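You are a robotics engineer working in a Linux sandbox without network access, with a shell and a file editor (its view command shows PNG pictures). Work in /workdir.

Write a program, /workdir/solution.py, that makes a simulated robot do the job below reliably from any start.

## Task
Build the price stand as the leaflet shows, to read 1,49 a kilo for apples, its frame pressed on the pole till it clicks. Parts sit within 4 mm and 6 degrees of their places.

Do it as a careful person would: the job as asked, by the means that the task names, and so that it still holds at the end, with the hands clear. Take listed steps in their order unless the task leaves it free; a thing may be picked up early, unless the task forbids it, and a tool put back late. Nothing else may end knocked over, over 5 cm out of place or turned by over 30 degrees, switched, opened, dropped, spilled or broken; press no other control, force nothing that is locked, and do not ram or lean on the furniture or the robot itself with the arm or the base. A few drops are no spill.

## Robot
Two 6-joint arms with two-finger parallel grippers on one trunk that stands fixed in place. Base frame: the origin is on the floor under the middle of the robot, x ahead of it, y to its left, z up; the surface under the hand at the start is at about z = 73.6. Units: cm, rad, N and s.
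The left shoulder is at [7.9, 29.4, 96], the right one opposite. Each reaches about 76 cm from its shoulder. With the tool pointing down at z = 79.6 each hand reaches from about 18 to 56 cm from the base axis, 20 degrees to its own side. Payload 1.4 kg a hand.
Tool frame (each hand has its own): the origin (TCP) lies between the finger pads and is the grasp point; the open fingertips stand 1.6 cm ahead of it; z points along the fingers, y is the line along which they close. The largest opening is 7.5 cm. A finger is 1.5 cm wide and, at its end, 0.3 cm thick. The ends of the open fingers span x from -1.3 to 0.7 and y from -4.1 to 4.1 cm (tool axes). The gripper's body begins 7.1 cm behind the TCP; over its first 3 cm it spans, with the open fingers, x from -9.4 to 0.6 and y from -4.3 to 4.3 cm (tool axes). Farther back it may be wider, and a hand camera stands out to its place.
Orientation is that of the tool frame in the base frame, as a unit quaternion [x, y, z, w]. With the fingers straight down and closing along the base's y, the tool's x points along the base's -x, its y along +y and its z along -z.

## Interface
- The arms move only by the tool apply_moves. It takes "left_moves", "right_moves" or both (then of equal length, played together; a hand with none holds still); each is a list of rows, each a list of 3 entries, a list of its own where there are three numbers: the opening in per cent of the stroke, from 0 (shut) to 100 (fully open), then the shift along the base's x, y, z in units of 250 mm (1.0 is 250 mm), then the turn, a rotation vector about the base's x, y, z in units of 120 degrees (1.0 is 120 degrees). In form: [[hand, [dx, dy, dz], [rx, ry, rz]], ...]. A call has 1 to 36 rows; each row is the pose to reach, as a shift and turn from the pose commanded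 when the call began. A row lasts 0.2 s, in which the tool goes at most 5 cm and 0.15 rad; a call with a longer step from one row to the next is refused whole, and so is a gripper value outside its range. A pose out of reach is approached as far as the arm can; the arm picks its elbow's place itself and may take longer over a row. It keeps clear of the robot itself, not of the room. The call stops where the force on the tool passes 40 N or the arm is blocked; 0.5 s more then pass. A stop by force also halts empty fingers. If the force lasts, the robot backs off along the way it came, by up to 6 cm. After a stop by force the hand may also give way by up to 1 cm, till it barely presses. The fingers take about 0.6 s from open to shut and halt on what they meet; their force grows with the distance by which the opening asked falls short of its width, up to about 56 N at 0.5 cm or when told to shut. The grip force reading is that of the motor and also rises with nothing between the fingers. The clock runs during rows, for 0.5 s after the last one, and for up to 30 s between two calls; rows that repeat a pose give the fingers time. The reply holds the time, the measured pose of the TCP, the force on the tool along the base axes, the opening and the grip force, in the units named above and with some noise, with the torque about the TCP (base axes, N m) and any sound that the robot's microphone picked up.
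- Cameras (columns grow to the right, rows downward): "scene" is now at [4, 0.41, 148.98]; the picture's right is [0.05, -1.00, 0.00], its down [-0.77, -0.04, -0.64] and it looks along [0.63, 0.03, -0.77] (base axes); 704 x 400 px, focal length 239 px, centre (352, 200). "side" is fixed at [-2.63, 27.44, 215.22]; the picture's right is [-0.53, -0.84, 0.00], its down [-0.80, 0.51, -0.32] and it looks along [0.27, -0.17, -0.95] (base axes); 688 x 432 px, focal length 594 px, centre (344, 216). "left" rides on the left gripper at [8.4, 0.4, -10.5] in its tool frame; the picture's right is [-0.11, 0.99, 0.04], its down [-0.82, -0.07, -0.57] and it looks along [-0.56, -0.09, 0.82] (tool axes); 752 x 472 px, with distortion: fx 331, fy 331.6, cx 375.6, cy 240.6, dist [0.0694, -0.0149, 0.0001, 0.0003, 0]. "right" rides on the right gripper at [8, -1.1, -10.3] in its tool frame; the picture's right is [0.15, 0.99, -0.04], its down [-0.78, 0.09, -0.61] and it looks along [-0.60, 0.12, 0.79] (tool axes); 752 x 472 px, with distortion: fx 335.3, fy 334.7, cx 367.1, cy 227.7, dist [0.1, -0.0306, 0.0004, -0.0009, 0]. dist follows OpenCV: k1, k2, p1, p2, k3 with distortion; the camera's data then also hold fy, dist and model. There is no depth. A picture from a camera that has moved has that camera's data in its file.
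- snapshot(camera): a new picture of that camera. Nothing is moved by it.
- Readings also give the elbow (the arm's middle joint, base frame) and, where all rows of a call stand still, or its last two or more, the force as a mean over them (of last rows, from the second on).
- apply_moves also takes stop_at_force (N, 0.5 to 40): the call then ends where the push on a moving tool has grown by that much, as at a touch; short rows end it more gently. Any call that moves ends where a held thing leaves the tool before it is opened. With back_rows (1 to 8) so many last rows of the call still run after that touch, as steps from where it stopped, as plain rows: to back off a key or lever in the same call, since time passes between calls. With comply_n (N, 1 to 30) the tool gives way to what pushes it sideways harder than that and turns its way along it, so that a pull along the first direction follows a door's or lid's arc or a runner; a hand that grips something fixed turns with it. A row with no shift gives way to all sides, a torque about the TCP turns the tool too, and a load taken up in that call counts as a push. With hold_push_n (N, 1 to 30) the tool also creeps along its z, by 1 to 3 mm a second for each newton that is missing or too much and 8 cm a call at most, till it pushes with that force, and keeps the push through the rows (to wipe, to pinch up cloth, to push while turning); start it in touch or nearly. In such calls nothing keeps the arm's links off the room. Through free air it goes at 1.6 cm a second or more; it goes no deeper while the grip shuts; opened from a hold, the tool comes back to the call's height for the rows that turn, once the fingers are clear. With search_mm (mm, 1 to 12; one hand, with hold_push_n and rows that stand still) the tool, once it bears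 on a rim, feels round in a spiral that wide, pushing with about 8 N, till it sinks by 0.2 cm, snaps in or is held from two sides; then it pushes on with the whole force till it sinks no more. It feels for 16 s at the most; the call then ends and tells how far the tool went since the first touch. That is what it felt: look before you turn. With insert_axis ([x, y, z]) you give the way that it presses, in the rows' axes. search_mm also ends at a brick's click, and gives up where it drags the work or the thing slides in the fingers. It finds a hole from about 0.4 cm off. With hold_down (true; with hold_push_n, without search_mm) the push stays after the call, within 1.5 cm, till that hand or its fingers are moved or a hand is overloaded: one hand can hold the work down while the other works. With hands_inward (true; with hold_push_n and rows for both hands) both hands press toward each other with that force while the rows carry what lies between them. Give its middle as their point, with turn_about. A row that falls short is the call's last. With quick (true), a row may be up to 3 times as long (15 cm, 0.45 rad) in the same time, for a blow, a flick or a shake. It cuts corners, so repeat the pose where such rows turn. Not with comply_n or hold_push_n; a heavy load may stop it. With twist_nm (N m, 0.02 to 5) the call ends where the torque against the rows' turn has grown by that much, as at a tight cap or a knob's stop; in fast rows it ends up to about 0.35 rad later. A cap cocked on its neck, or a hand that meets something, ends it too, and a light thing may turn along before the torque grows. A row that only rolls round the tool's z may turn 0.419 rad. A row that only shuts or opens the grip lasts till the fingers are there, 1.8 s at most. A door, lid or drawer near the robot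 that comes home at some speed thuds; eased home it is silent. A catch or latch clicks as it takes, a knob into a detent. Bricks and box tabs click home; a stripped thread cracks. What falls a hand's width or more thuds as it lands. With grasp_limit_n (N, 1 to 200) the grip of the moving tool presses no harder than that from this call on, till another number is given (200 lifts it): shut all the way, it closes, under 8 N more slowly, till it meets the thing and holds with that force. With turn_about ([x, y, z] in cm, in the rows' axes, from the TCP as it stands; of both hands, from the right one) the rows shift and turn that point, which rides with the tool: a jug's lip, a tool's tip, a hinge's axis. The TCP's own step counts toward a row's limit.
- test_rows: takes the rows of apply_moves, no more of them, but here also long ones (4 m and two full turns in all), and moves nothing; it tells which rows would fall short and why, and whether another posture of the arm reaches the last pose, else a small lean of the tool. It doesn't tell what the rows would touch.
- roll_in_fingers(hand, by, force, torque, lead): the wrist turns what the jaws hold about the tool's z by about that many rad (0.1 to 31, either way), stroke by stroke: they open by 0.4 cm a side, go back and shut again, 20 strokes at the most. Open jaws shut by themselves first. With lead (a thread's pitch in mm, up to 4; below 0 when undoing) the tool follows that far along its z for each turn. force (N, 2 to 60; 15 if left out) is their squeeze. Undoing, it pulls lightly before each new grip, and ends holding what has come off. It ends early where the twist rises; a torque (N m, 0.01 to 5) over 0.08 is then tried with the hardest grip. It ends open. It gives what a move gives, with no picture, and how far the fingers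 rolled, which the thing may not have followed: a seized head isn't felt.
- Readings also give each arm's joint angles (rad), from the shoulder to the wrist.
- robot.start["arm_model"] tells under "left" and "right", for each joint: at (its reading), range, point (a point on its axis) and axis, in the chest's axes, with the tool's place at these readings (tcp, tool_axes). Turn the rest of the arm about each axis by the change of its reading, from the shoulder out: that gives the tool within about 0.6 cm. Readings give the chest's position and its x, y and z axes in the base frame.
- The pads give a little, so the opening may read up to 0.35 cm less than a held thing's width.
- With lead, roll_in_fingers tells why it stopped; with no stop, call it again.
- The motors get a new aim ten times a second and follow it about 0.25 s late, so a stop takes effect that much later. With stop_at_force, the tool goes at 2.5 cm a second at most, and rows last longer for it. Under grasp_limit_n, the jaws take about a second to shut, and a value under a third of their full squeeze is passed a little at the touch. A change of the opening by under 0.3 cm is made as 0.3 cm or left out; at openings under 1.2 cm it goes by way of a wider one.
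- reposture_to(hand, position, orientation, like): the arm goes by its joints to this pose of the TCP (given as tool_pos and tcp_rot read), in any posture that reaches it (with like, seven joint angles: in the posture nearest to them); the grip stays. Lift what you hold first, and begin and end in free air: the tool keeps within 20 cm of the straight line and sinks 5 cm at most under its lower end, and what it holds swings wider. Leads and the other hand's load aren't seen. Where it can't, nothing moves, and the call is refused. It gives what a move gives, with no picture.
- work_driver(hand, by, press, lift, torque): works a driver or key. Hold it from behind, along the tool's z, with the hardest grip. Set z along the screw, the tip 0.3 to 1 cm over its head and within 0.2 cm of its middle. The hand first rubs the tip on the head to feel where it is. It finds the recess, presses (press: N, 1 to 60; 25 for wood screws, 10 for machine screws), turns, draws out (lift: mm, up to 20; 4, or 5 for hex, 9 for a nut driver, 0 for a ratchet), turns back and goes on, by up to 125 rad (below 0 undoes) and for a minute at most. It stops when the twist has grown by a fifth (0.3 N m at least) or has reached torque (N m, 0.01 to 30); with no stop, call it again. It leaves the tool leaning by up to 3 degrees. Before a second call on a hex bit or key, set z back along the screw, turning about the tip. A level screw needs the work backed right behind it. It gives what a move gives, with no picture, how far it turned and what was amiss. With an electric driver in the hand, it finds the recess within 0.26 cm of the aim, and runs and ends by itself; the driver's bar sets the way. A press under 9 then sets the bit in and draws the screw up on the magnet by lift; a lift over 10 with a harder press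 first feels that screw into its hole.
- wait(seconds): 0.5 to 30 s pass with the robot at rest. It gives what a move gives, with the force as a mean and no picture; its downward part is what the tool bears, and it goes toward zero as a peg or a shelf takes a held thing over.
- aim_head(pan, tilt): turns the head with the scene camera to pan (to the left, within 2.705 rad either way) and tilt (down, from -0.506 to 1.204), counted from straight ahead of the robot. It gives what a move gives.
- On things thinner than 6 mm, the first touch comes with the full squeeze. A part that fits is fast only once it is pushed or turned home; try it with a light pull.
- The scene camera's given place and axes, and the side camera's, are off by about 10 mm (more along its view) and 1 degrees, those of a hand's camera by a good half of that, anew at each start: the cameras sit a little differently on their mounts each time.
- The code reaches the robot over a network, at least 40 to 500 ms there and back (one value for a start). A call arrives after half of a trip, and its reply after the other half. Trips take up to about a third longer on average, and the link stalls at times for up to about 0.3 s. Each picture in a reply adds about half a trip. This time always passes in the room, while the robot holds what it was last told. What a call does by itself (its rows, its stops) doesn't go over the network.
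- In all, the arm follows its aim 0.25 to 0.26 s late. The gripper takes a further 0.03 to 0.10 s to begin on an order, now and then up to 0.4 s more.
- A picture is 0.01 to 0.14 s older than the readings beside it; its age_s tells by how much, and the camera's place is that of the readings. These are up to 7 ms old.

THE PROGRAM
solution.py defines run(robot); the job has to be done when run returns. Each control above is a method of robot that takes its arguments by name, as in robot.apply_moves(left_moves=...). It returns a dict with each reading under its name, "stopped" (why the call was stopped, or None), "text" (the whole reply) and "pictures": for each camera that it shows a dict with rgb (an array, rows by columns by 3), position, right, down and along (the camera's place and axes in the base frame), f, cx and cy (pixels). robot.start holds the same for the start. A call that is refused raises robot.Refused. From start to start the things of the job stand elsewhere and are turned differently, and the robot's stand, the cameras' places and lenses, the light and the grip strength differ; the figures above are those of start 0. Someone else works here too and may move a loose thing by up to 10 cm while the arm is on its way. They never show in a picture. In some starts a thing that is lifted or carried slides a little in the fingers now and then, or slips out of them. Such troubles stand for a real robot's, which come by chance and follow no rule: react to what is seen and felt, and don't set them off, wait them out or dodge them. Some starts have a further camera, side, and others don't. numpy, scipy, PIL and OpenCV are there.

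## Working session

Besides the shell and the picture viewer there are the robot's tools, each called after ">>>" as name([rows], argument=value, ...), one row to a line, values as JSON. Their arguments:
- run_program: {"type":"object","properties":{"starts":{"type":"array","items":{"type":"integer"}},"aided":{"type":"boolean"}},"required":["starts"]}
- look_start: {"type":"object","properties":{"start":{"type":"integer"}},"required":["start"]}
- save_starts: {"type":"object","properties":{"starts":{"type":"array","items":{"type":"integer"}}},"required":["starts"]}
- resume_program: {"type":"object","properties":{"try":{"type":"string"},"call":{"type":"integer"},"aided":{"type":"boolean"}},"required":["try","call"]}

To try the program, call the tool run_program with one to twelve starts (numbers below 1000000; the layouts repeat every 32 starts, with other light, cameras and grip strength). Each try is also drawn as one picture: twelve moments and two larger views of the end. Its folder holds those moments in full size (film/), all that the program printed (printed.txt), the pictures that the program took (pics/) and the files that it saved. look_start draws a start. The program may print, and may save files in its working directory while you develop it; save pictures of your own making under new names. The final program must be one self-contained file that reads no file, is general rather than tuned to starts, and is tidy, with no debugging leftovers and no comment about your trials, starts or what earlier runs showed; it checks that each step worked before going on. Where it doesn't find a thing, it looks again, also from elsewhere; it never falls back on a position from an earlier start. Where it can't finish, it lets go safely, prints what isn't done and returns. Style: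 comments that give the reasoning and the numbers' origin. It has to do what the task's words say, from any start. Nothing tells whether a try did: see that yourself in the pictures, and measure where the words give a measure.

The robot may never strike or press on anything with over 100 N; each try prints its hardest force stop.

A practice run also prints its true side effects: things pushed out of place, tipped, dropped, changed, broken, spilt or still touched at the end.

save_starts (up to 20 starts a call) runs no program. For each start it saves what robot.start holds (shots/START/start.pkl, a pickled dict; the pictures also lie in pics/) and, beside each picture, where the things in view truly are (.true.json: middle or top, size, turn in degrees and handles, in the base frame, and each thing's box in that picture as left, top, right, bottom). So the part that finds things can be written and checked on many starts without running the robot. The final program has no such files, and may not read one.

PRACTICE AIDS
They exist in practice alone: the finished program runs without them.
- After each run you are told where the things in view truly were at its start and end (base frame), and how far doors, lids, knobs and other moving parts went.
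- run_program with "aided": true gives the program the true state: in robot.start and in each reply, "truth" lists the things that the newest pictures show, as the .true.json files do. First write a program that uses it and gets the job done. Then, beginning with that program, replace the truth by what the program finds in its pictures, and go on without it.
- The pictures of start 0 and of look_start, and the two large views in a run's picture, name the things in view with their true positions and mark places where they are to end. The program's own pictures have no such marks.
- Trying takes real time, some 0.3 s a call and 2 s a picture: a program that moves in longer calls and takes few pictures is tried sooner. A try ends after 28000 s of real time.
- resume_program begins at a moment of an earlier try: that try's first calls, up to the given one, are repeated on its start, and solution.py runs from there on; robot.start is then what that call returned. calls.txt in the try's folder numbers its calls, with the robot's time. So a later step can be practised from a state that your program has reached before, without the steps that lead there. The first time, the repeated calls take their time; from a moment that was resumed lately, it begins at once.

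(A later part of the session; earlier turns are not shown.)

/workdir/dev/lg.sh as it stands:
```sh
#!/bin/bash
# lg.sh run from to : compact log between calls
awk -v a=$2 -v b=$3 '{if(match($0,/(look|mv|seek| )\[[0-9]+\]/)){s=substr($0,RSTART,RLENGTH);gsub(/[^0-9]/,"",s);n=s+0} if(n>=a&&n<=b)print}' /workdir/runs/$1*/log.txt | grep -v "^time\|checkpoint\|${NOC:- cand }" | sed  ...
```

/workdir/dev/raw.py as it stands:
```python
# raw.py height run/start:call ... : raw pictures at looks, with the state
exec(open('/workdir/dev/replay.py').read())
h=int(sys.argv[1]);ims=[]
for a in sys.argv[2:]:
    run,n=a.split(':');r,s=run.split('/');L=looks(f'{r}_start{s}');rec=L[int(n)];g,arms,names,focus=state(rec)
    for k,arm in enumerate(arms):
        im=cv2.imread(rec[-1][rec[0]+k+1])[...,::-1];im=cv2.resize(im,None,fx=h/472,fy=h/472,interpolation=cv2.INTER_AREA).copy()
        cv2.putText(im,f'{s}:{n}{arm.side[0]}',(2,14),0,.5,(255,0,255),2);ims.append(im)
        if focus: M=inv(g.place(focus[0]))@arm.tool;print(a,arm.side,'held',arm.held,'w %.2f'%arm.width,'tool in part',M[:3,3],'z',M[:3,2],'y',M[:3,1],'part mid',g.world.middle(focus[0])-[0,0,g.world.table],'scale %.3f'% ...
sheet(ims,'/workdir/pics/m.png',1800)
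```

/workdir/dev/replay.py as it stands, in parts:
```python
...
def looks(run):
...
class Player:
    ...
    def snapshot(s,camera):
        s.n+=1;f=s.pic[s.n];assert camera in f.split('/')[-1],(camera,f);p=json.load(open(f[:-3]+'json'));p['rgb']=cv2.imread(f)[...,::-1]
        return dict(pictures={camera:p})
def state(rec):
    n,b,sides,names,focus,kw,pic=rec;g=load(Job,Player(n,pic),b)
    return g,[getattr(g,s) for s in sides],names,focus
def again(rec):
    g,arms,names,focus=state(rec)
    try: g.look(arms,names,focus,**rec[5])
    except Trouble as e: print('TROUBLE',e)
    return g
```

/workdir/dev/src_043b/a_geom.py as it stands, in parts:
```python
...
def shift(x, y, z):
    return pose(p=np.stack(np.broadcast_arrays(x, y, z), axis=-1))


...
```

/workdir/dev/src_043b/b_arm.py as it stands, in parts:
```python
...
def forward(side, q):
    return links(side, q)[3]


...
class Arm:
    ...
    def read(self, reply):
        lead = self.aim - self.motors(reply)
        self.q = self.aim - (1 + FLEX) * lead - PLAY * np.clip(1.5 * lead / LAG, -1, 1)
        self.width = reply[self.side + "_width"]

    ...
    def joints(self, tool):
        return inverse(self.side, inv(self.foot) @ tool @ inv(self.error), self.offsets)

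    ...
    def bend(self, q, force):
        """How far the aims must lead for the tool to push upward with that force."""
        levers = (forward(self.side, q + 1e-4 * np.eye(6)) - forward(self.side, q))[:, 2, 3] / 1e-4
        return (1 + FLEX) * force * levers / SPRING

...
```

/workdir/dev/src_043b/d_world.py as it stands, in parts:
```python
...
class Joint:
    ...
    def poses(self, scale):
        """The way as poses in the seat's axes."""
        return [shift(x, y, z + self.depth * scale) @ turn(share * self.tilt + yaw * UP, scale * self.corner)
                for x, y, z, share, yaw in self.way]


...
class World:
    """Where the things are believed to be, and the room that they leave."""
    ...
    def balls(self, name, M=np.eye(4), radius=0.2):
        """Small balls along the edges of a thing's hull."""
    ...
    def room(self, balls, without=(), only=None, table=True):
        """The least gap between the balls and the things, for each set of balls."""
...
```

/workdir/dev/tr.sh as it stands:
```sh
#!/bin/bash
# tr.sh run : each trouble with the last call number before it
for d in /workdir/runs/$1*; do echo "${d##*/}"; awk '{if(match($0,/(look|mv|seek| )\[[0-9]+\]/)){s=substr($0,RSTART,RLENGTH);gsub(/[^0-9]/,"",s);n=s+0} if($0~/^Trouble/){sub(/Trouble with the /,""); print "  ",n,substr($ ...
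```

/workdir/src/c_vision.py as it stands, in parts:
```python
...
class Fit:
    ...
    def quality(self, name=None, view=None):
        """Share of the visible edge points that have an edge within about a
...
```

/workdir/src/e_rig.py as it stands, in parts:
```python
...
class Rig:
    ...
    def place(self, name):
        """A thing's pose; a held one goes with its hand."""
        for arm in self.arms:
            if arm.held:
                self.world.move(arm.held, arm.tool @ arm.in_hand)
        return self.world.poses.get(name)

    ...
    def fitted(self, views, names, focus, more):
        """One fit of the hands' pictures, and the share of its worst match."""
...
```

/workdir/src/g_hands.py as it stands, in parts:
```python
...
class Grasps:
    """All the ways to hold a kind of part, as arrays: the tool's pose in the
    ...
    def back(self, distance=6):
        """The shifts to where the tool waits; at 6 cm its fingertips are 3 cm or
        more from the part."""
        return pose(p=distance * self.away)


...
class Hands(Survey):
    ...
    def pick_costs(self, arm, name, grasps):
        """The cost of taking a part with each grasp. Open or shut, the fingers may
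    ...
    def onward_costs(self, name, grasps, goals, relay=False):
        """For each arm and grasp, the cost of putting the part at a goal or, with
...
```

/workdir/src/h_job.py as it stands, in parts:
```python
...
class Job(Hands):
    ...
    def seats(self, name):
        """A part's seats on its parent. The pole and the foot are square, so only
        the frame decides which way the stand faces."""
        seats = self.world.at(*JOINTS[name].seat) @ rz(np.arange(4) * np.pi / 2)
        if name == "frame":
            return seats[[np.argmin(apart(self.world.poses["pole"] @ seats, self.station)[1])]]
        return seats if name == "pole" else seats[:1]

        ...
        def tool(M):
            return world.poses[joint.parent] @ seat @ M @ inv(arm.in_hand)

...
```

View /workdir/pics/m.png

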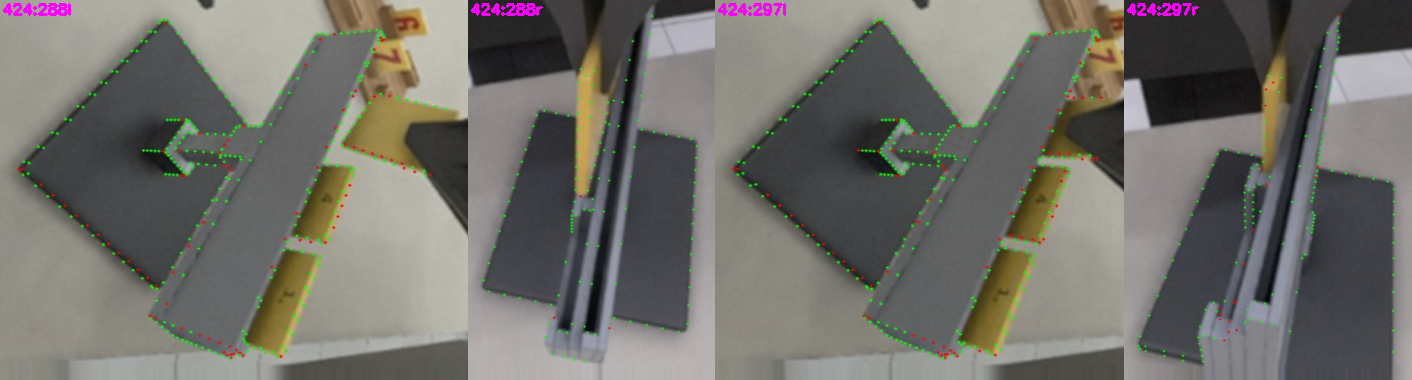

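```bash
cd /workdir && grep -n -B2 "^TRUNK" src/d_world.py; cat > /tmp/a.py <<'E'
exec(open('/workdir/dev/replay.py').read())
L=looks('046_start424')
g=again(L[118]);a=g.right;print(a.q,a.tool[:3].T)
for F in (0,3,6,9,12,17,22,32):
    q=a.q+a.bend(a.q,-F);b=a.balls(q,2);w=World(1,0)
    gaps=np.array([w.room(x[None]) for x in b]);print(F,q,forward('right',q)[:3,3],gaps.min(),gaps.argmin(),b[gaps.argmin()])
g,arms,names,focus=state(L[297]);views={a.side:a.snapshot() for a in arms};s,f=g.fitted(views,names,focus,0)
print([f.quality('tile nine',v) for v in views])
E
python3 /tmp/a.py; dev/tr.sh 046_start433; dev/lg.sh 046_start433 95 135 250 | grep -v "settle"
```

```text
52-}
53-# The robot's own platform, the mast of its head and the feet of its arms.
54:TRUNK = [[-12, 16.7, -45, 45, 60, 89.5], [-9, 3, -5, 5, 89, 160], [2, 10, 26, 34, 89, 97], [2, 10, -34, -26, 89, 97]]
[ 1.21  0.52  1.73  0.92  0.32 -1.44] [[ 0.85 -0.4   0.33]
 [-0.42 -0.91 -0.02]
 [ 0.31 -0.12 -0.94]
 [27.82  1.75 86.42]]
0 [ 1.21  0.52  1.73  0.92  0.32 -1.44] [27.63  1.17 86.45] 0.63855818033304 34 [18.01  3.72 91.43  1.7 ]
3 [ 1.21  0.53  1.74  0.92  0.29 -1.44] [27.1  1.  85.5] -0.09440694035963171 34 [17.67  3.59 90.78  1.7 ]
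6 [ 1.21  0.55  1.75  0.91  0.26 -1.44] [26.55  0.8  84.57] -0.8087740783426541 34 [17.31  3.45 90.15  1.7 ]
9 [ 1.21  0.56  1.76  0.91  0.23 -1.44] [25.99  0.59 83.67] -1.4512697394934144 13 [17.15  3.51 91.19  3.2 ]
12 [ 1.21  0.58  1.76  0.91  0.2  -1.44] [25.41  0.35 82.79] -2.1130143469730758 13 [16.85  3.36 90.58  3.2 ]
17 [ 1.21  0.6   1.78  0.9   0.15 -1.44] [24.41 -0.07 81.38] -3.1136722630232727 13 [16.34  3.08 89.59  3.2 ]
22 [ 1.21  0.62  1.79  0.89  0.1  -1.44] [23.38 -0.53 80.05] -3.2 13 [15.83  2.78 88.64  3.2 ]
32 [ 1.21  0.67  1.82  0.88  0.   -1.44] [21.24 -1.57 77.6 ] -3.2 12 [16.44  5.64 86.04  3.2 ]
[(np.float64(0.5461194591401577), np.float64(8.5)), (np.float64(0.43250099618341753), np.float64(13.0))]
046_start433
   170 frame: the frame doesn't go in
   336 card: no hand can reach the card
   363 card: the fingers didn't close on the card as they should
   378 card: the card can't be found
   393 card: the card can't be found
   408 card: the card can't be found
   423 card: the card can't be found
   438 card: the card can't be found
 look[96] r+l S[0.7] frame:0.82/0.7 dr[-0.0 0.0 0.0 0.2 -0.1 0.1] dl[0. 0.0 -0.0 -0.0 -0. 0.] d_frame[0.0 0. 0.0 -0.1 0.0 0.0]
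 mv[98] r trace 3.5 miss [0.0 -0.0 -0.1] F [3.3, -0.9, 0.4]
 look[100] r+l S[0.7] frame:0.80/0.7 dr[-0.0 -0. 0.0 -0.0 -0.2 0.1] dl[0. 0.0 0. 0. 0.0 0.0] d_frame[0.0 0.0 0.0 -0. 0. -0.0]
 mv[105] r grip 0.0 miss [0.0 0. 0.0] F [0.7, -0.3, 0.9] w1.97
 mv[106] l grip 0.0 miss [-0.0 -0. 0.0] F [0.4, 0.7, -0.6] w5.38
 mv[107] l grip 0.0 miss [0.0 0.0 -0.0] F [0.0, 0.7, -0.1] w7.48
 mv[108] l trace 5.0 miss [0.0 -0.0 -0.1] F [1.2, 0.0, -2.5]
 look[109] r S[0.8] frame:0.8 dr[0. 0. 0. -0. 0. -0.] d_frame[-0.0 0.0 -0.0 0.1 0.4 0.0]
 mv[111] l travel 59.4 miss [0.0 -0.0 0.0] F [0.4, -0.5, -2.3]
 mv[113] r travel 23.2 miss [0.2 -0.0 0.2] F [-4.0, -4.2, 0.0]
 mv[114] l travel 43.5 miss [0.2 0.0 -0.0] F [-2.9, -0.6, 1.3]
 look[116] r+l S[0.55, 0.54, 0.41, 0.41, 0.12, 0.1, 0.05, 0.1] foot:0.84/0.9 pole:0.55/0.0 frame:0.77/0.8 dr[0.4 -0.1 -0.2 -0.5 0.1 -0.4] dl[0.0 0.0 -0.0 -0.0 0. 0.6] d_frame[0.4 0.0 0.4 -0.3 -0.3 0.2] d_pole[0.0 -0.1 0.0 0.4 -0.4 0.1]
off [0.8 0.3 5.2 0. -0.2 0.4]
 mv[117] r trace 3.2 miss [0.2 0.0 0.4] F [4.6, 4.5, 0.1]
 look[119] r+l S[0.5, 0.5, 0.36, 0.36, 0.11, 0.11, 0.07, 0.1] foot:0.84/0.9 pole:0.50/0.0 frame:0.75/0.7 dr[-0.0 -0.0 0.0 0.1 -0.1 0.1] dl[-0.0 -0. 0.0 0.0 0.0 0.0] d_frame[-0.0 0.0 -0.0 0.3 0.1 -0.0] d_pole[0.0 0.0 0.0 -0.5 0.6 -0.0]
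off [0.0 0.4 2.5 0.4 -1.0 -0.1]
 mv[128] r trace 1.7 miss [0.2 0.7 1.3] F [-5.2, -5.4, 1.6]
 look[130] r+l S[0.54, 0.54, 0.4, 0.41, 0.11, 0.12, 0.1, 0.1] foot:0.84/0.9 pole:0.54/0.0 frame:0.77/0.7 dr[-0.0 -0.0 0.0 -0.0 -0.1 -0.0] dl[0.0 0. 0.0 -0.0 0.0 0.0] d_frame[-0.0 0.0 -0.0 0.0 0.1 0.1] d_pole[0.0 0.0 -0. -0.4 -0.8 -0.2]
off [-0.1 0.8 1.7 2.8 -1.0 0.8]
try 2 [-0.1 0.8 0.0]
 mv[131] r trace 1.5 miss [0.1 -0.0 -0.1] F [-0.7, -1.4, -0.2]
 look[133] r+l S[0.53, 0.53, 0.39, 0.39, 0.09, 0.12, 0.11, 0.0] foot:0.84/0.9 pole:0.53/0.0 frame:0.71/0.7 dr[-0.0 0. -0.0 -0. -0.0 -0.1] dl[-0.0 -0.0 0.0 0.0 -0.0 -0.0] d_frame[-0.0 -0. 0.0 -0.0 -0.0 0.1] d_pole[-0.0 0.0 -0. 0.7 0.4 0.2]
off [-0.0 0.9 3.0 2.3 -0.3 0.6]
 mv[134] r trace 1.1 miss [-0.1 0.2 0.0] F [-4.0, -4.7, 0.3]
```

```bash
cd /workdir && dev/lg.sh 046_start433 117 150 120 | grep -v look;  dev/lg.sh 046_start433 176 200 120 | grep -v look; dev/lg.sh 046_start433 333 378 200 
```

```text
 mv[117] r trace 3.2 miss [0.2 0.0 0.4] F [4.6, 4.5, 0.1]
off [0.0 0.4 2.5 0.4 -1.0 -0.1]
 mv[120] r settle 0.4 miss [0.0 0.2 0.2] F [-1.5, -2.9, 0.0] w1.95
 mv[121] r settle 0.3 miss [0.1 0.1 0.2] F [0.6, 0.9, 0.0] w1.95
 mv[122] r settle 0.3 miss [-0.0 -0.0 -0.1] F [0.9, 0.6, 0.1] w1.95
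 mv[123] r settle 0.1 miss [-0.0 -0.1 -0.0] F [-0.9, -1.6, 0.0] w1.95
 mv[124] r settle 0.1 miss [-0.1 -0.1 -0.0] F [-2.1, -2.8, -0.1] w1.95
 mv[128] r trace 1.7 miss [0.2 0.7 1.3] F [-5.2, -5.4, 1.6]
off [-0.1 0.8 1.7 2.8 -1.0 0.8]
try 2 [-0.1 0.8 0.0]
 mv[131] r trace 1.5 miss [0.1 -0.0 -0.1] F [-0.7, -1.4, -0.2]
off [-0.0 0.9 3.0 2.3 -0.3 0.6]
 mv[134] r trace 1.1 miss [-0.1 0.2 0.0] F [-4.0, -4.7, 0.3]
off [-0.0 0.2 2.2 -0.3 -0.5 0.2]
 mv[137] r settle 0.2 miss [0.0 -0.0 0.0] F [1.1, 1.7, 1.2] w1.95
 mv[141] r trace 1.7 miss [0.1 0.9 1.3] F [-3.4, -2.2, 1.5]
off [-0.4 1.2 1.6 1.8 -1.2 1.0]
try 2 [-0.4 1.2 0.0]
 mv[144] r trace 1.5 miss [-0.0 -0.0 -0.1] F [-2.7, -3.9, 0.6]
off [-0.2 0.9 3.1 2.5 0.3 0.9]
 mv[147] r trace 1.2 miss [-0.0 -0.0 0.0] F [-4.1, -4.6, 0.2]
off [0.0 0.0 2.3 -0.2 -1.0 -0.1]
 seek[177] foot scene True 0.7s table
 seek[177] board scene True 0.8s table
 seek[177] rack scene True 2.0s table
 mv[179] r travel 61.7 miss [-0.0 -0.0 0.0] F [-3.2, -5.1, -2.7]
 mv[180] l travel 39.2 miss [-0.1 0.0 -0.1] F [-3.6, -1.8, 0.5]
off [0.8 -0.1 4.9 -0.1 1.6 0.6]
 mv[183] r trace 2.9 miss [-0.0 -0.0 -0.0] F [4.9, 4.2, -0.8]
off [-0.0 0.1 2.1 0.5 -0.0 0.0]
 mv[186] r settle 0.1 miss [-0.1 0. 0.1] F [-1.8, -0.4, -1.9] w1.95
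 mv[187] r settle 0.2 miss [-0.1 -0.1 -0.3] F [-2.7, -2.7, -1.0] w1.95
 mv[188] r settle 0.4 miss [0.0 -0.0 0.1] F [-1.8, -2.9, -2.0] w1.95
 mv[189] r settle 0.1 miss [-0.0 0.1 -0.] F [1.4, 3.1, 0.0] w1.95
 mv[190] r settle 0.1 miss [0.0 -0.0 0.0] F [0.2, 0.4, -1.1] w1.95
 mv[194] r trace 1.9 miss [0.1 0.0 0.0] F [-5.7, -5.2, -2.4]
off [-0.0 0.1 0.3 0.2 -0.0 0.0]
try 2 [-0.0 0.1 -1.3]
 mv[197] r trace 0.7 miss [0.0 0.1 0.5] F [1.2, 1.9, 5.1]
 [198] apply_moves: NOTE ['heard: snap']
try 12
 mv[199] r grip 0.0 miss [-0.0 0.0 -0.0] F [0.3, 0.2, 3.2] w1.95
 mv[200] r grip 0.0 miss [-0.0 0.0 -0.] F [0.0, 0.0, -0.8] w3.15
 look[333] l+r S[0.7] foot:0.00/0.8 pole:0.00/0.6 frame:0.67/0.7 nine:0.81/0.7 one:0.49/0.8 kilo:0.78/0.8 four:0.81/0.7 dl[0.0 -0.0 -0.1 -0.1 0.3 0.2] dr[0.0 0.0 -0.0 -0.0 0.0 0.0] d_tile kilo[0.2 -0.
height 0.03
===== card
 mv[334] r travel 51.7 miss [0.0 0.1 -0.0] F [2.3, -1.9, 1.9]
 mv[335] l travel 32.3 miss [-0.0 -0.2 -0.0] F [-6.3, 0.9, -0.4]
 look[336] l S[0.6] board:0.6 card:0.7 dl[0.3 -0.2 -0.1 0.4 -0.7 -0.3] d_card[-0.1 -0.1 -0.0 -1.4 0.2 1.6]
Trouble with the card: no hand can reach the card
===== card
 mv[337] l trace 5.0 miss [0.7 -0.2 0.0] F [-4.8, 1.4, 0.5]
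 mv[338] l travel 43.5 miss [-0.0 -0.0 -0.1] F [2.2, 2.1, 2.4]
 seek[340] foot scene True 1.1s table
 seek[340] board scene True 0.6s table
 seek[340] rack scene True 0.9s table
 seek[340] card scene True 0.3s board
 mv[341] l travel 35.5 miss [0.0 0.0 -0.0] F [-4.7, -1.6, 0.5]
 look[342] l S[0.57, 0.5] foot:0.0 board:0.5 rack:0.0 dl[0.0 -0.0 -0.0 1.0 0.5 0.2]
 seek[342] card left True 0.4s board
 figure card left apples
 mv[344] l travel 7.3 miss [-0.0 -0.0 0.1] F [-2.9, 0.4, 0.2]
 look[345] l S[0.6] board:0.6 card:0.7 dl[-0.1 0.2 0.0 -0.1 0.5 0.0] d_card[0.0 -0.1 -0. -0.6 -0.1 0.0]
 mv[347] l travel 2.3 miss [-0.5 0.0 -0.9] F [-1.1, 0.6, -0.3]
 look[348] l S[0.7] board:0.6 card:0.8 dl[0.1 -0.0 -0.1 0.4 0.0 -0.5] d_card[-0.1 -0.0 -0. -0.5 -0.3 0.1]
 mv[350] l travel 6.4 miss [-0.1 0.0 -0.0] F [-2.0, -1.0, 0.9]
 look[351] l S[0.6] board:0.6 card:0.6 dl[-0.0 0.2 0.1 0.1 -0.0 0.1] d_card[0.0 -0.0 -0.0 -0.1 0.3 0.0]
 mv[352] l trace 2.2 miss [-0.3 0.0 0.2] F [-0.5, -0.6, 1.4]
 look[353] l S[0.7] board:0.6 card:0.7 dl[0.0 0. -0.0 -0.0 -0.2 -0.0] d_card[0.0 0.0 -0. -0.0 -0.0 -0.2]
 mv[354] l settle 0.4 miss [-0.0 -0. 0.1] F [-2.3, 0.3, 0.3] w7.43
 mv[355] l trace 3.7 miss [0.0 -0.0 0.1] F [-6.9, 0.5, 1.4]
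 look[356] l S[0.7] board:0.7 card:0.7 dl[-0. -0.0 0. -0.1 0.1 -0.0] d_card[-0.0 0.0 0. -2.0 0.0 -0.1]
 mv[357] l settle 0.1 miss [0.6 -0.0 0.3] F [-3.4, 0.0, 3.0] w7.43
 mv[358] l settle 0.5 miss [-0.2 0.0 0.2] F [3.0, -0.1, 3.6] w7.43
 mv[359] l settle 0.3 miss [-0.1 0.0 0.4] F [-0.5, -0.7, 0.6] w7.43
 mv[360] l settle 0.5 miss [0.2 0.0 0.2] F [0.8, 0.5, 3.5] w7.43
 mv[361] l settle 0.4 miss [0.4 0.0 0.3] F [2.8, -0.4, 6.2] w7.43
 mv[362] l grip 0.0 miss [0.1 0.0 0.1] F [-1.2, 0.3, 0.9] w3.46
 mv[363] l grip 0.0 miss [-0.0 0.0 0.0] F [-3.2, -0.3, 0.4] w7.37
Trouble with the card: the fingers didn't close on the card as they should
===== card
 mv[364] l trace 5.0 miss [-1.4 0.2 -3.4] F [-3.8, 0.3, -0.2]
 mv[365] l travel 40.6 miss [-0.1 -0.0 0.1] F [1.6, 2.4, 2.8]
 seek[367] foot scene True 1.3s table
 seek[367] board scene True 0.7s table
 seek[367] rack scene True 1.0s table
 seek[367] card scene True 0.3s board
 mv[368] l travel 35.8 miss [-0.4 -0.1 -0.8] F [-3.7, -1.5, -0.5]
 look[369] l S[0.54, 0.5] foot:0.0 board:0.5 rack:0.0 dl[-0.0 -0.0 -0.0 1.0 0.4 -0.0]
 seek[369] card left False 0.4s board
 mv[370] l travel 8.9 miss [-0.0 0.0 -0.5] F [-4.2, 0.9, -0.6]
 look[371] l S[0.6] foot:0.0 board:0.6 rack:0.0 dl[0.0 -0.1 0. 0.3 -0.4 -0.1]
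 seek[371] card left False 0.2s board
 mv[373] l travel 5.5 miss [-0.0 0. -0.0] F [-7.6, -1.0, -0.3]
 look[374] l S[0.7] foot:0.8 board:0.6 rack:0.9 dl[0.2 0.1 -0.0 -0.1 -0.1 -0.3]
 seek[374] card left False 0.1s board
 mv[375] l travel 5.1 miss [-0. -0.0 0.2] F [5.3, -0.4, 1.3]
 look[376] l S[0.7] foot:0.9 board:0.6 rack:0.0 dl[-0.1 0.1 -0.0 -0.1 0.6 -0.6]
 seek[376] card left False 0.2s board
 mv[377] l travel 7.1 miss [0.0 -0.0 0.3] F [0.4, -0.3, 1.6]
 look[378] l S[0.59, 0.5] foot:0.0 board:0.5 rack:0.0 dl[0.0 0.0 0.0 0.0 -0.1 -0.2]
 seek[378] card left False 0.0s board
Trouble with the card: the card can't be found
===== card
```

```bash
cd /workdir && python3 dev/raw.py 270 046/433:336 046/433:342 046/433:356 046/433:369 046/433:371 046/433:374 046/433:376 046/433:378; NOC=xxxx dev/lg.sh 046_start433 367 371 150 | grep -E "card"
```

```text
046/433:336 left held None w 7.43 tool in part [ 4.65 -3.03 14.36] z [-0.71  0.15 -0.69] y [-0.   -0.98 -0.21] part mid [63.49 35.76  7.23] scale 1.017 mount [-0.2  -0.3   0.24  0.22  0.22 -0.21]
046/433:356 left held None w 7.43 tool in part [-4.43 -2.18 10.84] z [-0.5   0.18 -0.85] y [0.01 0.98 0.2 ] part mid [63.38 35.63  7.31] scale 1.017 mount [-0.2  -0.3   0.24  0.22  0.22 -0.21]
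 cand card [62.0 35.1 74.9] yaw -92 up 1.0 col 0.6 edge 0.65
 cand card [63.4 35.9 73.9] yaw -91 up 1.0 col 0.7 edge 0.83
 cand card [59.9 33.9 75.0] yaw -96 up 1.0 col 0.5 edge 0.42
 cand card [56.3 39.8 75.1] yaw -86 up 0.0 col 0.4 edge 0.35
 cand card [69.2 38.5 75.0] yaw -89 up 0.0 col 0.6 edge 0.35
 cand card [62.7 38.1 74.0] yaw -91 up 0.0 col 0.6 edge 0.41
 cand card [61.2 35.2 75.0] yaw -90 up 1.0 col 0.7 edge 0.60
 seek[367] card scene True 0.3s board
 cand card [64.2 26.8 74.9] yaw 180 up 1.0 col 0.4 edge 0.18
 cand card [63.9 26.6 74.9] yaw -71 up 1.0 col 0.4 edge 0.40
 cand card [64.3 27.0 74.9] yaw -14 up 1.0 col 0.4 edge 0.19
 cand card [58.6 32.7 75.1] yaw -60 up -0.0 col 0.3 edge 0.08
 cand card [66.6 37.4 74.8] yaw -89 up 0.0 col 0.4 edge 0.56
 cand card [59.3 39.8 75.1] yaw -127 up -0.0 col 0.3 edge 0.11
 cand card [62.4 35.9 73.9] yaw -91 up 1.0 col 0.4 edge 0.59
 seek[369] card left False 0.4s board
 cand card [43.7 35.4 74.1] yaw -135 up 0.0 col 0.3 edge 0.00
 cand card [52.7 26.4 74.1] yaw -135 up 0.0 col 0.3 edge 0.00
 cand card [45.8 36.8 74.1] yaw -158 up 0.0 col 0.3 edge 0.00
 cand card [62.9 35.7 73.9] yaw -91 up 1.0 col 0.3 edge 0.49
 seek[371] card left False 0.2s board
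```

View /workdir/pics/m.png

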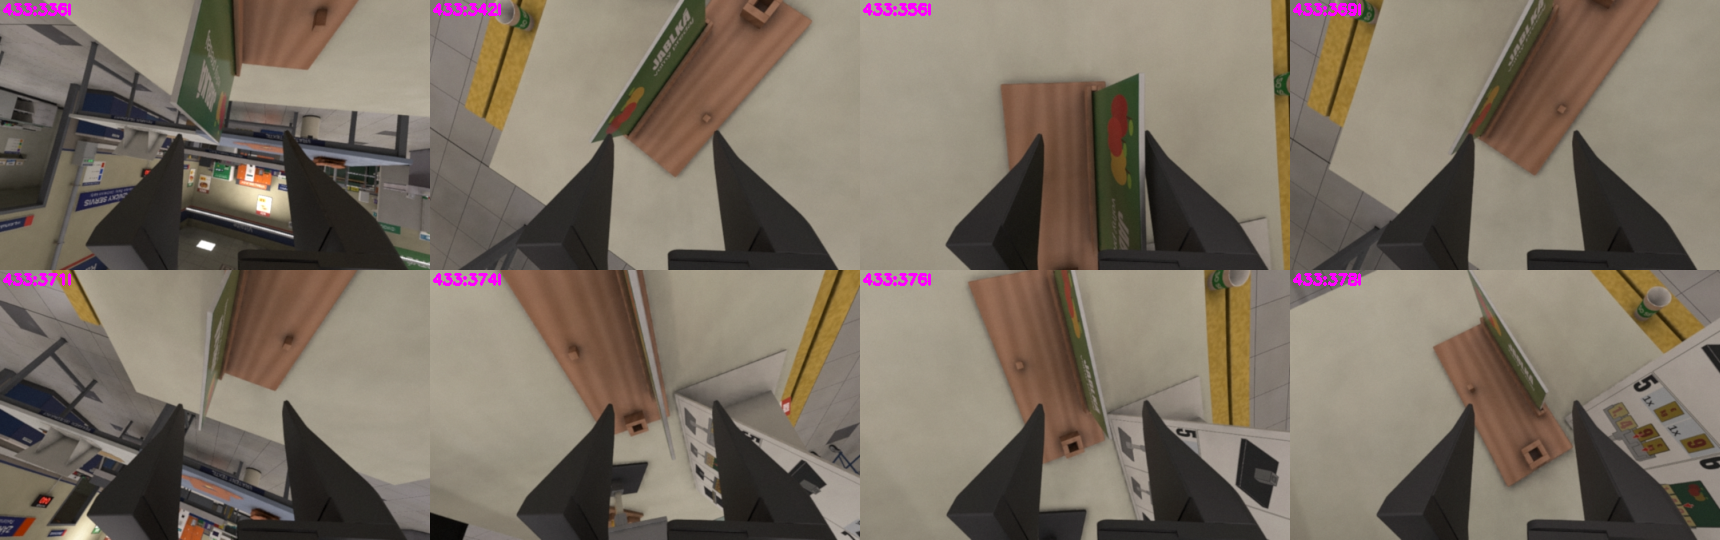

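```bash
cd /workdir && cat > /tmp/a.py <<'E'
exec(open('/workdir/dev/replay.py').read())
g=again(looks('046_start433')[336]);name='card';G=Grasps(g.world,'card');goals=g.world.poses['frame']@g.seats(name)
for g.daring in (0,1):
    puts=g.onward_costs(name,G,goals);on=g.onward_costs(name,G,goals,True)
    for a in g.arms:
        p=g.pick_costs(a,name,G);print(g.daring,a.side,'picks',np.isfinite(p).sum(),p.min(),'puts',np.isfinite(puts[a]).sum(),puts[a].min(),'both',(p+puts[a]).min(),'relay',np.isfinite(on[a]).sum())
p=g.pick_costs(g.left,name,G);sl=g.left.joints(g.place(name)@G.lean@G.tool)[1]
for i in np.argsort(-sl)[:14]: print(i,'%.1f %.1f'%(sl[i],p[i]),G.tool[i][:3,3],G.tool[i][:3,2],G.lean[i][1,2],[round(float(g.left.joints(M)[1]),1) for M in (g.place(name)@G.lean[i]@G.tool[i]@G.back()[i],shift(0,0,5.5)@g.place(name)@G.lean[i]@G.tool[i])],'room %.1f'%g.room(g.left,g.left.joints(g.place(name)@G.lean[i]@G.tool[i])[0],G.opening[i],alone=True))
print(g.place('card')[:3].T,g.world.poses['leaflet'][:3,3])
E
python3 /tmp/a.py; for r in 040 043 044 046; do for p in pole frame; do echo -n "$r $p: "; for d in runs/${r}_*; do awk -v p=$p '/^=====/{s=$2} s==p&&/^try [12] /{gsub(/[][]/," ");printf "%s", ($5<-0.45?"+":"-")} END{printf " "}' $d/log.txt; done; echo; done; done
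```

```text
0 left picks 0 inf puts 98 0.9877753301346646 both inf relay 167
0 right picks 0 inf puts 28 1.3859826572882878 both inf relay 101
1 left picks 0 inf puts 105 0.9877753301346646 both inf relay 175
1 right picks 0 inf puts 49 1.3859826572882878 both inf relay 122
104 2.2 inf [-7.49  0.   10.19] [-0.97 -0.   -0.26] -0.20791169081775934 [-0.2, 1.4] room -1.7
965 2.0 inf [-7.49  0.    7.65] [-0.97 -0.   -0.26] -0.20791169081775934 [-0.3, 1.5] room -2.6
111 1.7 inf [-7.37  0.   10.24] [-0.87 -0.   -0.5 ] -0.20791169081775934 [0.8, 0.5] room -1.0
972 1.7 inf [-7.37  0.    7.7 ] [-0.87 -0.   -0.5 ] -0.20791169081775934 [1.0, 0.7] room -1.5
293 1.3 inf [-3.82  0.   10.24] [-0.87 -0.   -0.5 ] -0.20791169081775934 [0.0, 0.1] room -0.8
300 1.0 inf [-3.71  0.   10.32] [-0.71 -0.   -0.71] -0.20791169081775934 [0.3, -0.5] room 0.1
118 0.9 inf [-7.27  0.   10.32] [-0.71 -0.   -0.71] -0.20791169081775934 [0.5, -0.6] room -0.2
482 0.8 inf [ 0.35  0.   10.32] [-0.71 -0.   -0.71] -0.20791169081775934 [-0.4, -0.7] room 0.7
286 0.8 inf [-3.94  0.   10.19] [-0.97 -0.   -0.26] -0.20791169081775934 [-3.3, -0.0] room -1.7
69 0.6 inf [-7.98  0.   11.03] [-0.71  0.   -0.71] -0.20791169081775934 [0.2, -0.3] room -1.6
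671 0.5 inf [ 4.5   0.   10.42] [-0.5  -0.   -0.87] -0.20791169081775934 [-0.9, -1.1] room 0.7
489 0.5 inf [ 0.43  0.   10.42] [-0.5  -0.   -0.87] -0.20791169081775934 [-0.2, -1.2] room 0.7
475 0.5 inf [ 0.25  0.   10.24] [-0.87 -0.   -0.5 ] -0.20791169081775934 [-2.1, -0.8] room 0.7
244 0.4 inf [-4.5   0.   10.92] [-0.5   0.   -0.87] -0.20791169081775934 [-0.1, -0.8] room 0.6
[[-0.09 -1.   -0.  ]
 [ 0.99 -0.09 -0.06]
 [ 0.06 -0.01  1.  ]
 [63.22 35.96 74.85]] [69.15  2.45 73.54]
040 pole: + + + + + + + ++ + -+ + + 
040 frame:  + + +  + ---+ + + + + + 
043 pole: + + ++ + + +  --+-+ + + + + 
043 frame: +  -+-++ + + +  + + ++ + + 
044 pole: + -++ + -+ + + + + + + +  
044 frame: + + + -+ + + + + + -+ +  
046 pole: ++ + + + + + + + ++++-+ + -+ + 
046 frame: + + + + + + +++ + + + ----+ + 
```

```bash
cd /workdir && awk '/===== pole/{f=1} /===== frame/{f=0} f' runs/046_start426/log.txt | grep -E "^off|^try|Trouble|trace" | sed -E 's/ q \[[^]]*\]//; s/([0-9]\.[0-9])[0-9]([] ])/\1\2/g; s/ +/ /g' | cut -c1-100 | sed -n 4,52p
```

```text
off [ 0.0 -0.1 5.3 0.3 0.2 -0.0]
 mv[44] l trace 2.2 miss [-0.0 0. -0.0] F [0.0, -0.2, 1.5]
off [-0.0 -0.3 2.8 -4.4 0.3 0.1]
 mv[52] l trace 1.9 miss [0.0 0.2 0.1] F [-1.3, 3.8, 0.9]
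off [ 0. -0.1 1.3 0.0 -0.1 0.0]
try 2 [ 0. -0.1 -1.1]
 mv[55] l trace 1.8 miss [0.0 0.0 1.5] F [-0.7, 2.4, 11.9]
 mv[56] l trace 2.9 miss [ 0.0 0.0 -0.1] F [0.0, -0.8, -1.9]
off [ 0.1 0.1 3.9 1.2 -0.5 -0.0]
 mv[59] l trace 0.9 miss [-0.0 -0.0 -0.1] F [0.5, 0.4, 2.0]
off [-0.0 -0.4 2.9 -2.6 0.4 -0.3]
 mv[67] l trace 1.8 miss [-0.0 0.2 0.1] F [-2.8, 3.7, 2.1]
off [ 0.0 -0.0 1.4 1.1 -0.5 0.0]
try 2 [ 0.0 -0.0 -1.0]
 mv[70] l trace 1.9 miss [0.0 0.1 1.7] F [-1.9, 3.0, 12.9]
 mv[71] l trace 2.7 miss [-0.0 0.1 -0.1] F [0.2, -0.4, -2.6]
off [ 0.1 0.1 3.9 1.8 -0.3 0.0]
 mv[74] l trace 0.8 miss [-0.0 0.0 -0.0] F [-2.3, 2.5, 0.4]
off [-0.0 -0.4 3.0 -3.2 0.2 -0.3]
 mv[81] l trace 1.8 miss [0.0 0.2 0.3] F [-3.6, 6.1, 3.8]
off [-0. -0.1 1.5 1.3 -0.2 0.2]
try 2 [-0. -0.1 -0.9]
 mv[84] l trace 2.0 miss [0.0 0.1 1.7] F [-1.8, 2.7, 13.8]
 mv[85] l trace 2.7 miss [-0.0 0.0 -0.1] F [0.5, 0.8, -2.0]
off [ 0.1 0.1 3.9 2.0 -0.0 0.1]
 mv[88] l trace 0.8 miss [ 0.0 -0. 0.0] F [-2.2, 1.3, -1.0]
off [-0.0 -0.5 3.1 -3.2 0.1 -0.2]
 mv[95] l trace 1.8 miss [-0.0 0.3 0.2] F [-2.8, 5.8, 3.6]
off [ 0. -0.1 1.5 1.2 0.0 0.3]
try 2 [ 0. -0.1 -0.9]
 mv[98] l trace 2.0 miss [0.0 0.1 1.8] F [-2.2, 2.7, 15.1]
 mv[99] l trace 2.7 miss [ 0.0 0.0 -0.0] F [0.8, -0.6, -2.9]
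Trouble with the pole: the pole doesn't go in
 mv[102] l trace 5.0 miss [-0. 0.0 -0.0] F [0.2, 0.4, -2.5]
off [ 0.0 0.4 5.5 4.4 0.2 -0.0]
 mv[110] l trace 2.4 miss [-0.1 -0.1 -0.0] F [-3.1, 2.1, 0.6]
off [ 0.2 -0.0 3.0 0.3 0.0 -0.1]
 mv[118] l trace 1.7 miss [ 0. -0.3 1.1] F [-3.1, 4.0, 6.7]
off [ 0.3 0.1 2.4 0.9 -1.0 0.0]
try 2 [ 0.3 0.1 -0.0]
 mv[121] l trace 1.6 miss [ 0.0 0.1 -0.0] F [0.0, 0.8, -1.8]
off [ 0.2 0.0 4.0 0.5 -0.9 0.0]
 mv[124] l trace 1.0 miss [ 0.0 -0.1 0. ] F [-1.1, 2.5, -0.5]
off [ 0.1 0.1 3.0 0.1 -0.0 0.0]
 mv[134] l trace 2.0 miss [0.0 0.0 0.0] F [-1.6, 3.8, 0.1]
off [ 0.0 -0.0 1.3 -0.4 -0.1 0.2]
try 2 [ 0.0 -0.0 -1.1]
 mv[137] l trace 1.7 miss [ 0.0 -0.0 0.4] F [-0.2, -0.3, 4.9]
 mv[140] l trace 5.0 miss [-0.0 -0.0 0.0] F [-0.6, 0.2, -1.6]
```

```bash
cd /workdir && wc -l src/*.py && cat dev/build.sh && cat dev/ed.py && ls dev runs | head -150
```

```text
   115 src/a_geom.py
   318 src/b_arm.py
   370 src/c_vision.py
   251 src/d_world.py
   262 src/e_rig.py
   359 src/f_survey.py
   266 src/g_hands.py
   291 src/h_job.py
  2232 total
#!/bin/bash
# build.sh [harness]: solution.py = sources (+ a development harness)
cd /workdir; cat src/*.py $@ > solution.py; python3 -m py_compile solution.py && wc -l solution.py
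def sub(f,a,b,n=1):
    s=open('/workdir/src/'+f).read();assert a in s,(f,a);open('/workdir/src/'+f,'w').write(s.replace(a,b) if n==0 else s.replace(a,b,n))
def cut(f,a,b,new):
    "replace from the start of a up to (not including) b"
    s=open('/workdir/src/'+f).read();i=s.index(a);j=s.index(b,i+1) if b else len(s);open('/workdir/src/'+f,'w').write(s[:i]+new+s[j:])
def app(f,t): open('/workdir/src/'+f,'a').write(t)
dev:
AB
an_joint.py
an_probe.py
armshape.py
bad.py
base0.py
base1.py
bias.py
build.sh
bundle.py
crop.py
ed.py
err.py
err2.py
feas.py
feas2.py
feas3.py
feas4.py
fing0.py
fing1.py
fing2.py
geo.py
geo_board.py
geo_foot.py
geo_frame.py
harness.py
heads.pkl
ins.sh
kin.py
ks.py
ks2.py
lg.sh
lib.py
mont.py
plan.py
qual.py
quiet.py
raw.py
replay.py
resume.txt
rp.py
rs.py
scales.json
showdata.py
src_041
src_042
src_043b
src_old
stiff.py
sum.sh
sv0.py
sv1.py
sv2.py
sv3.py
sv4.py
sv5.py
sv6.py
top.py
tr.sh
truthworld.py
why.py
x_1.py
x_2.py
x_3.py
x_4.py
x_5.py
x_6.py
x_7.py
x_8.py
x_data.py
x_drop.py
x_fall.py
x_probe.py

runs:
002_start1
004_start0
006_start7
007_start7
008_start7
009_start0
010_start0
011_start0
012_start100
012_start101
012_start102
012_start103
012_start104
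012_start105
012_start106
012_start107
012_start96
012_start97
012_start98
012_start99
013_start0
014_start0
015_start0
016_start0
017_start0
018_start0
019_start0
020_start0
021_start0
022_start0
023_start0
024_start0
024_start2
025_start2
025_start35
026_start0
026_start2
027_start2
028_start2
029_start5
030_start0
031_start0
031_start3
031_start4
031_start6
032_start6
033_start0
033_start3
033_start6
033_start7
033_start8
033_start9
034_start6
035_start0
036_start3
037_start6
038_start128
038_start129
039_start130
039_start131
039_start132
039_start133
039_start134
039_start135
039_start136
039_start137
039_start138
039_start139
039_start141
039_start142
040_start171
040_start172
040_start175
040_start176
```

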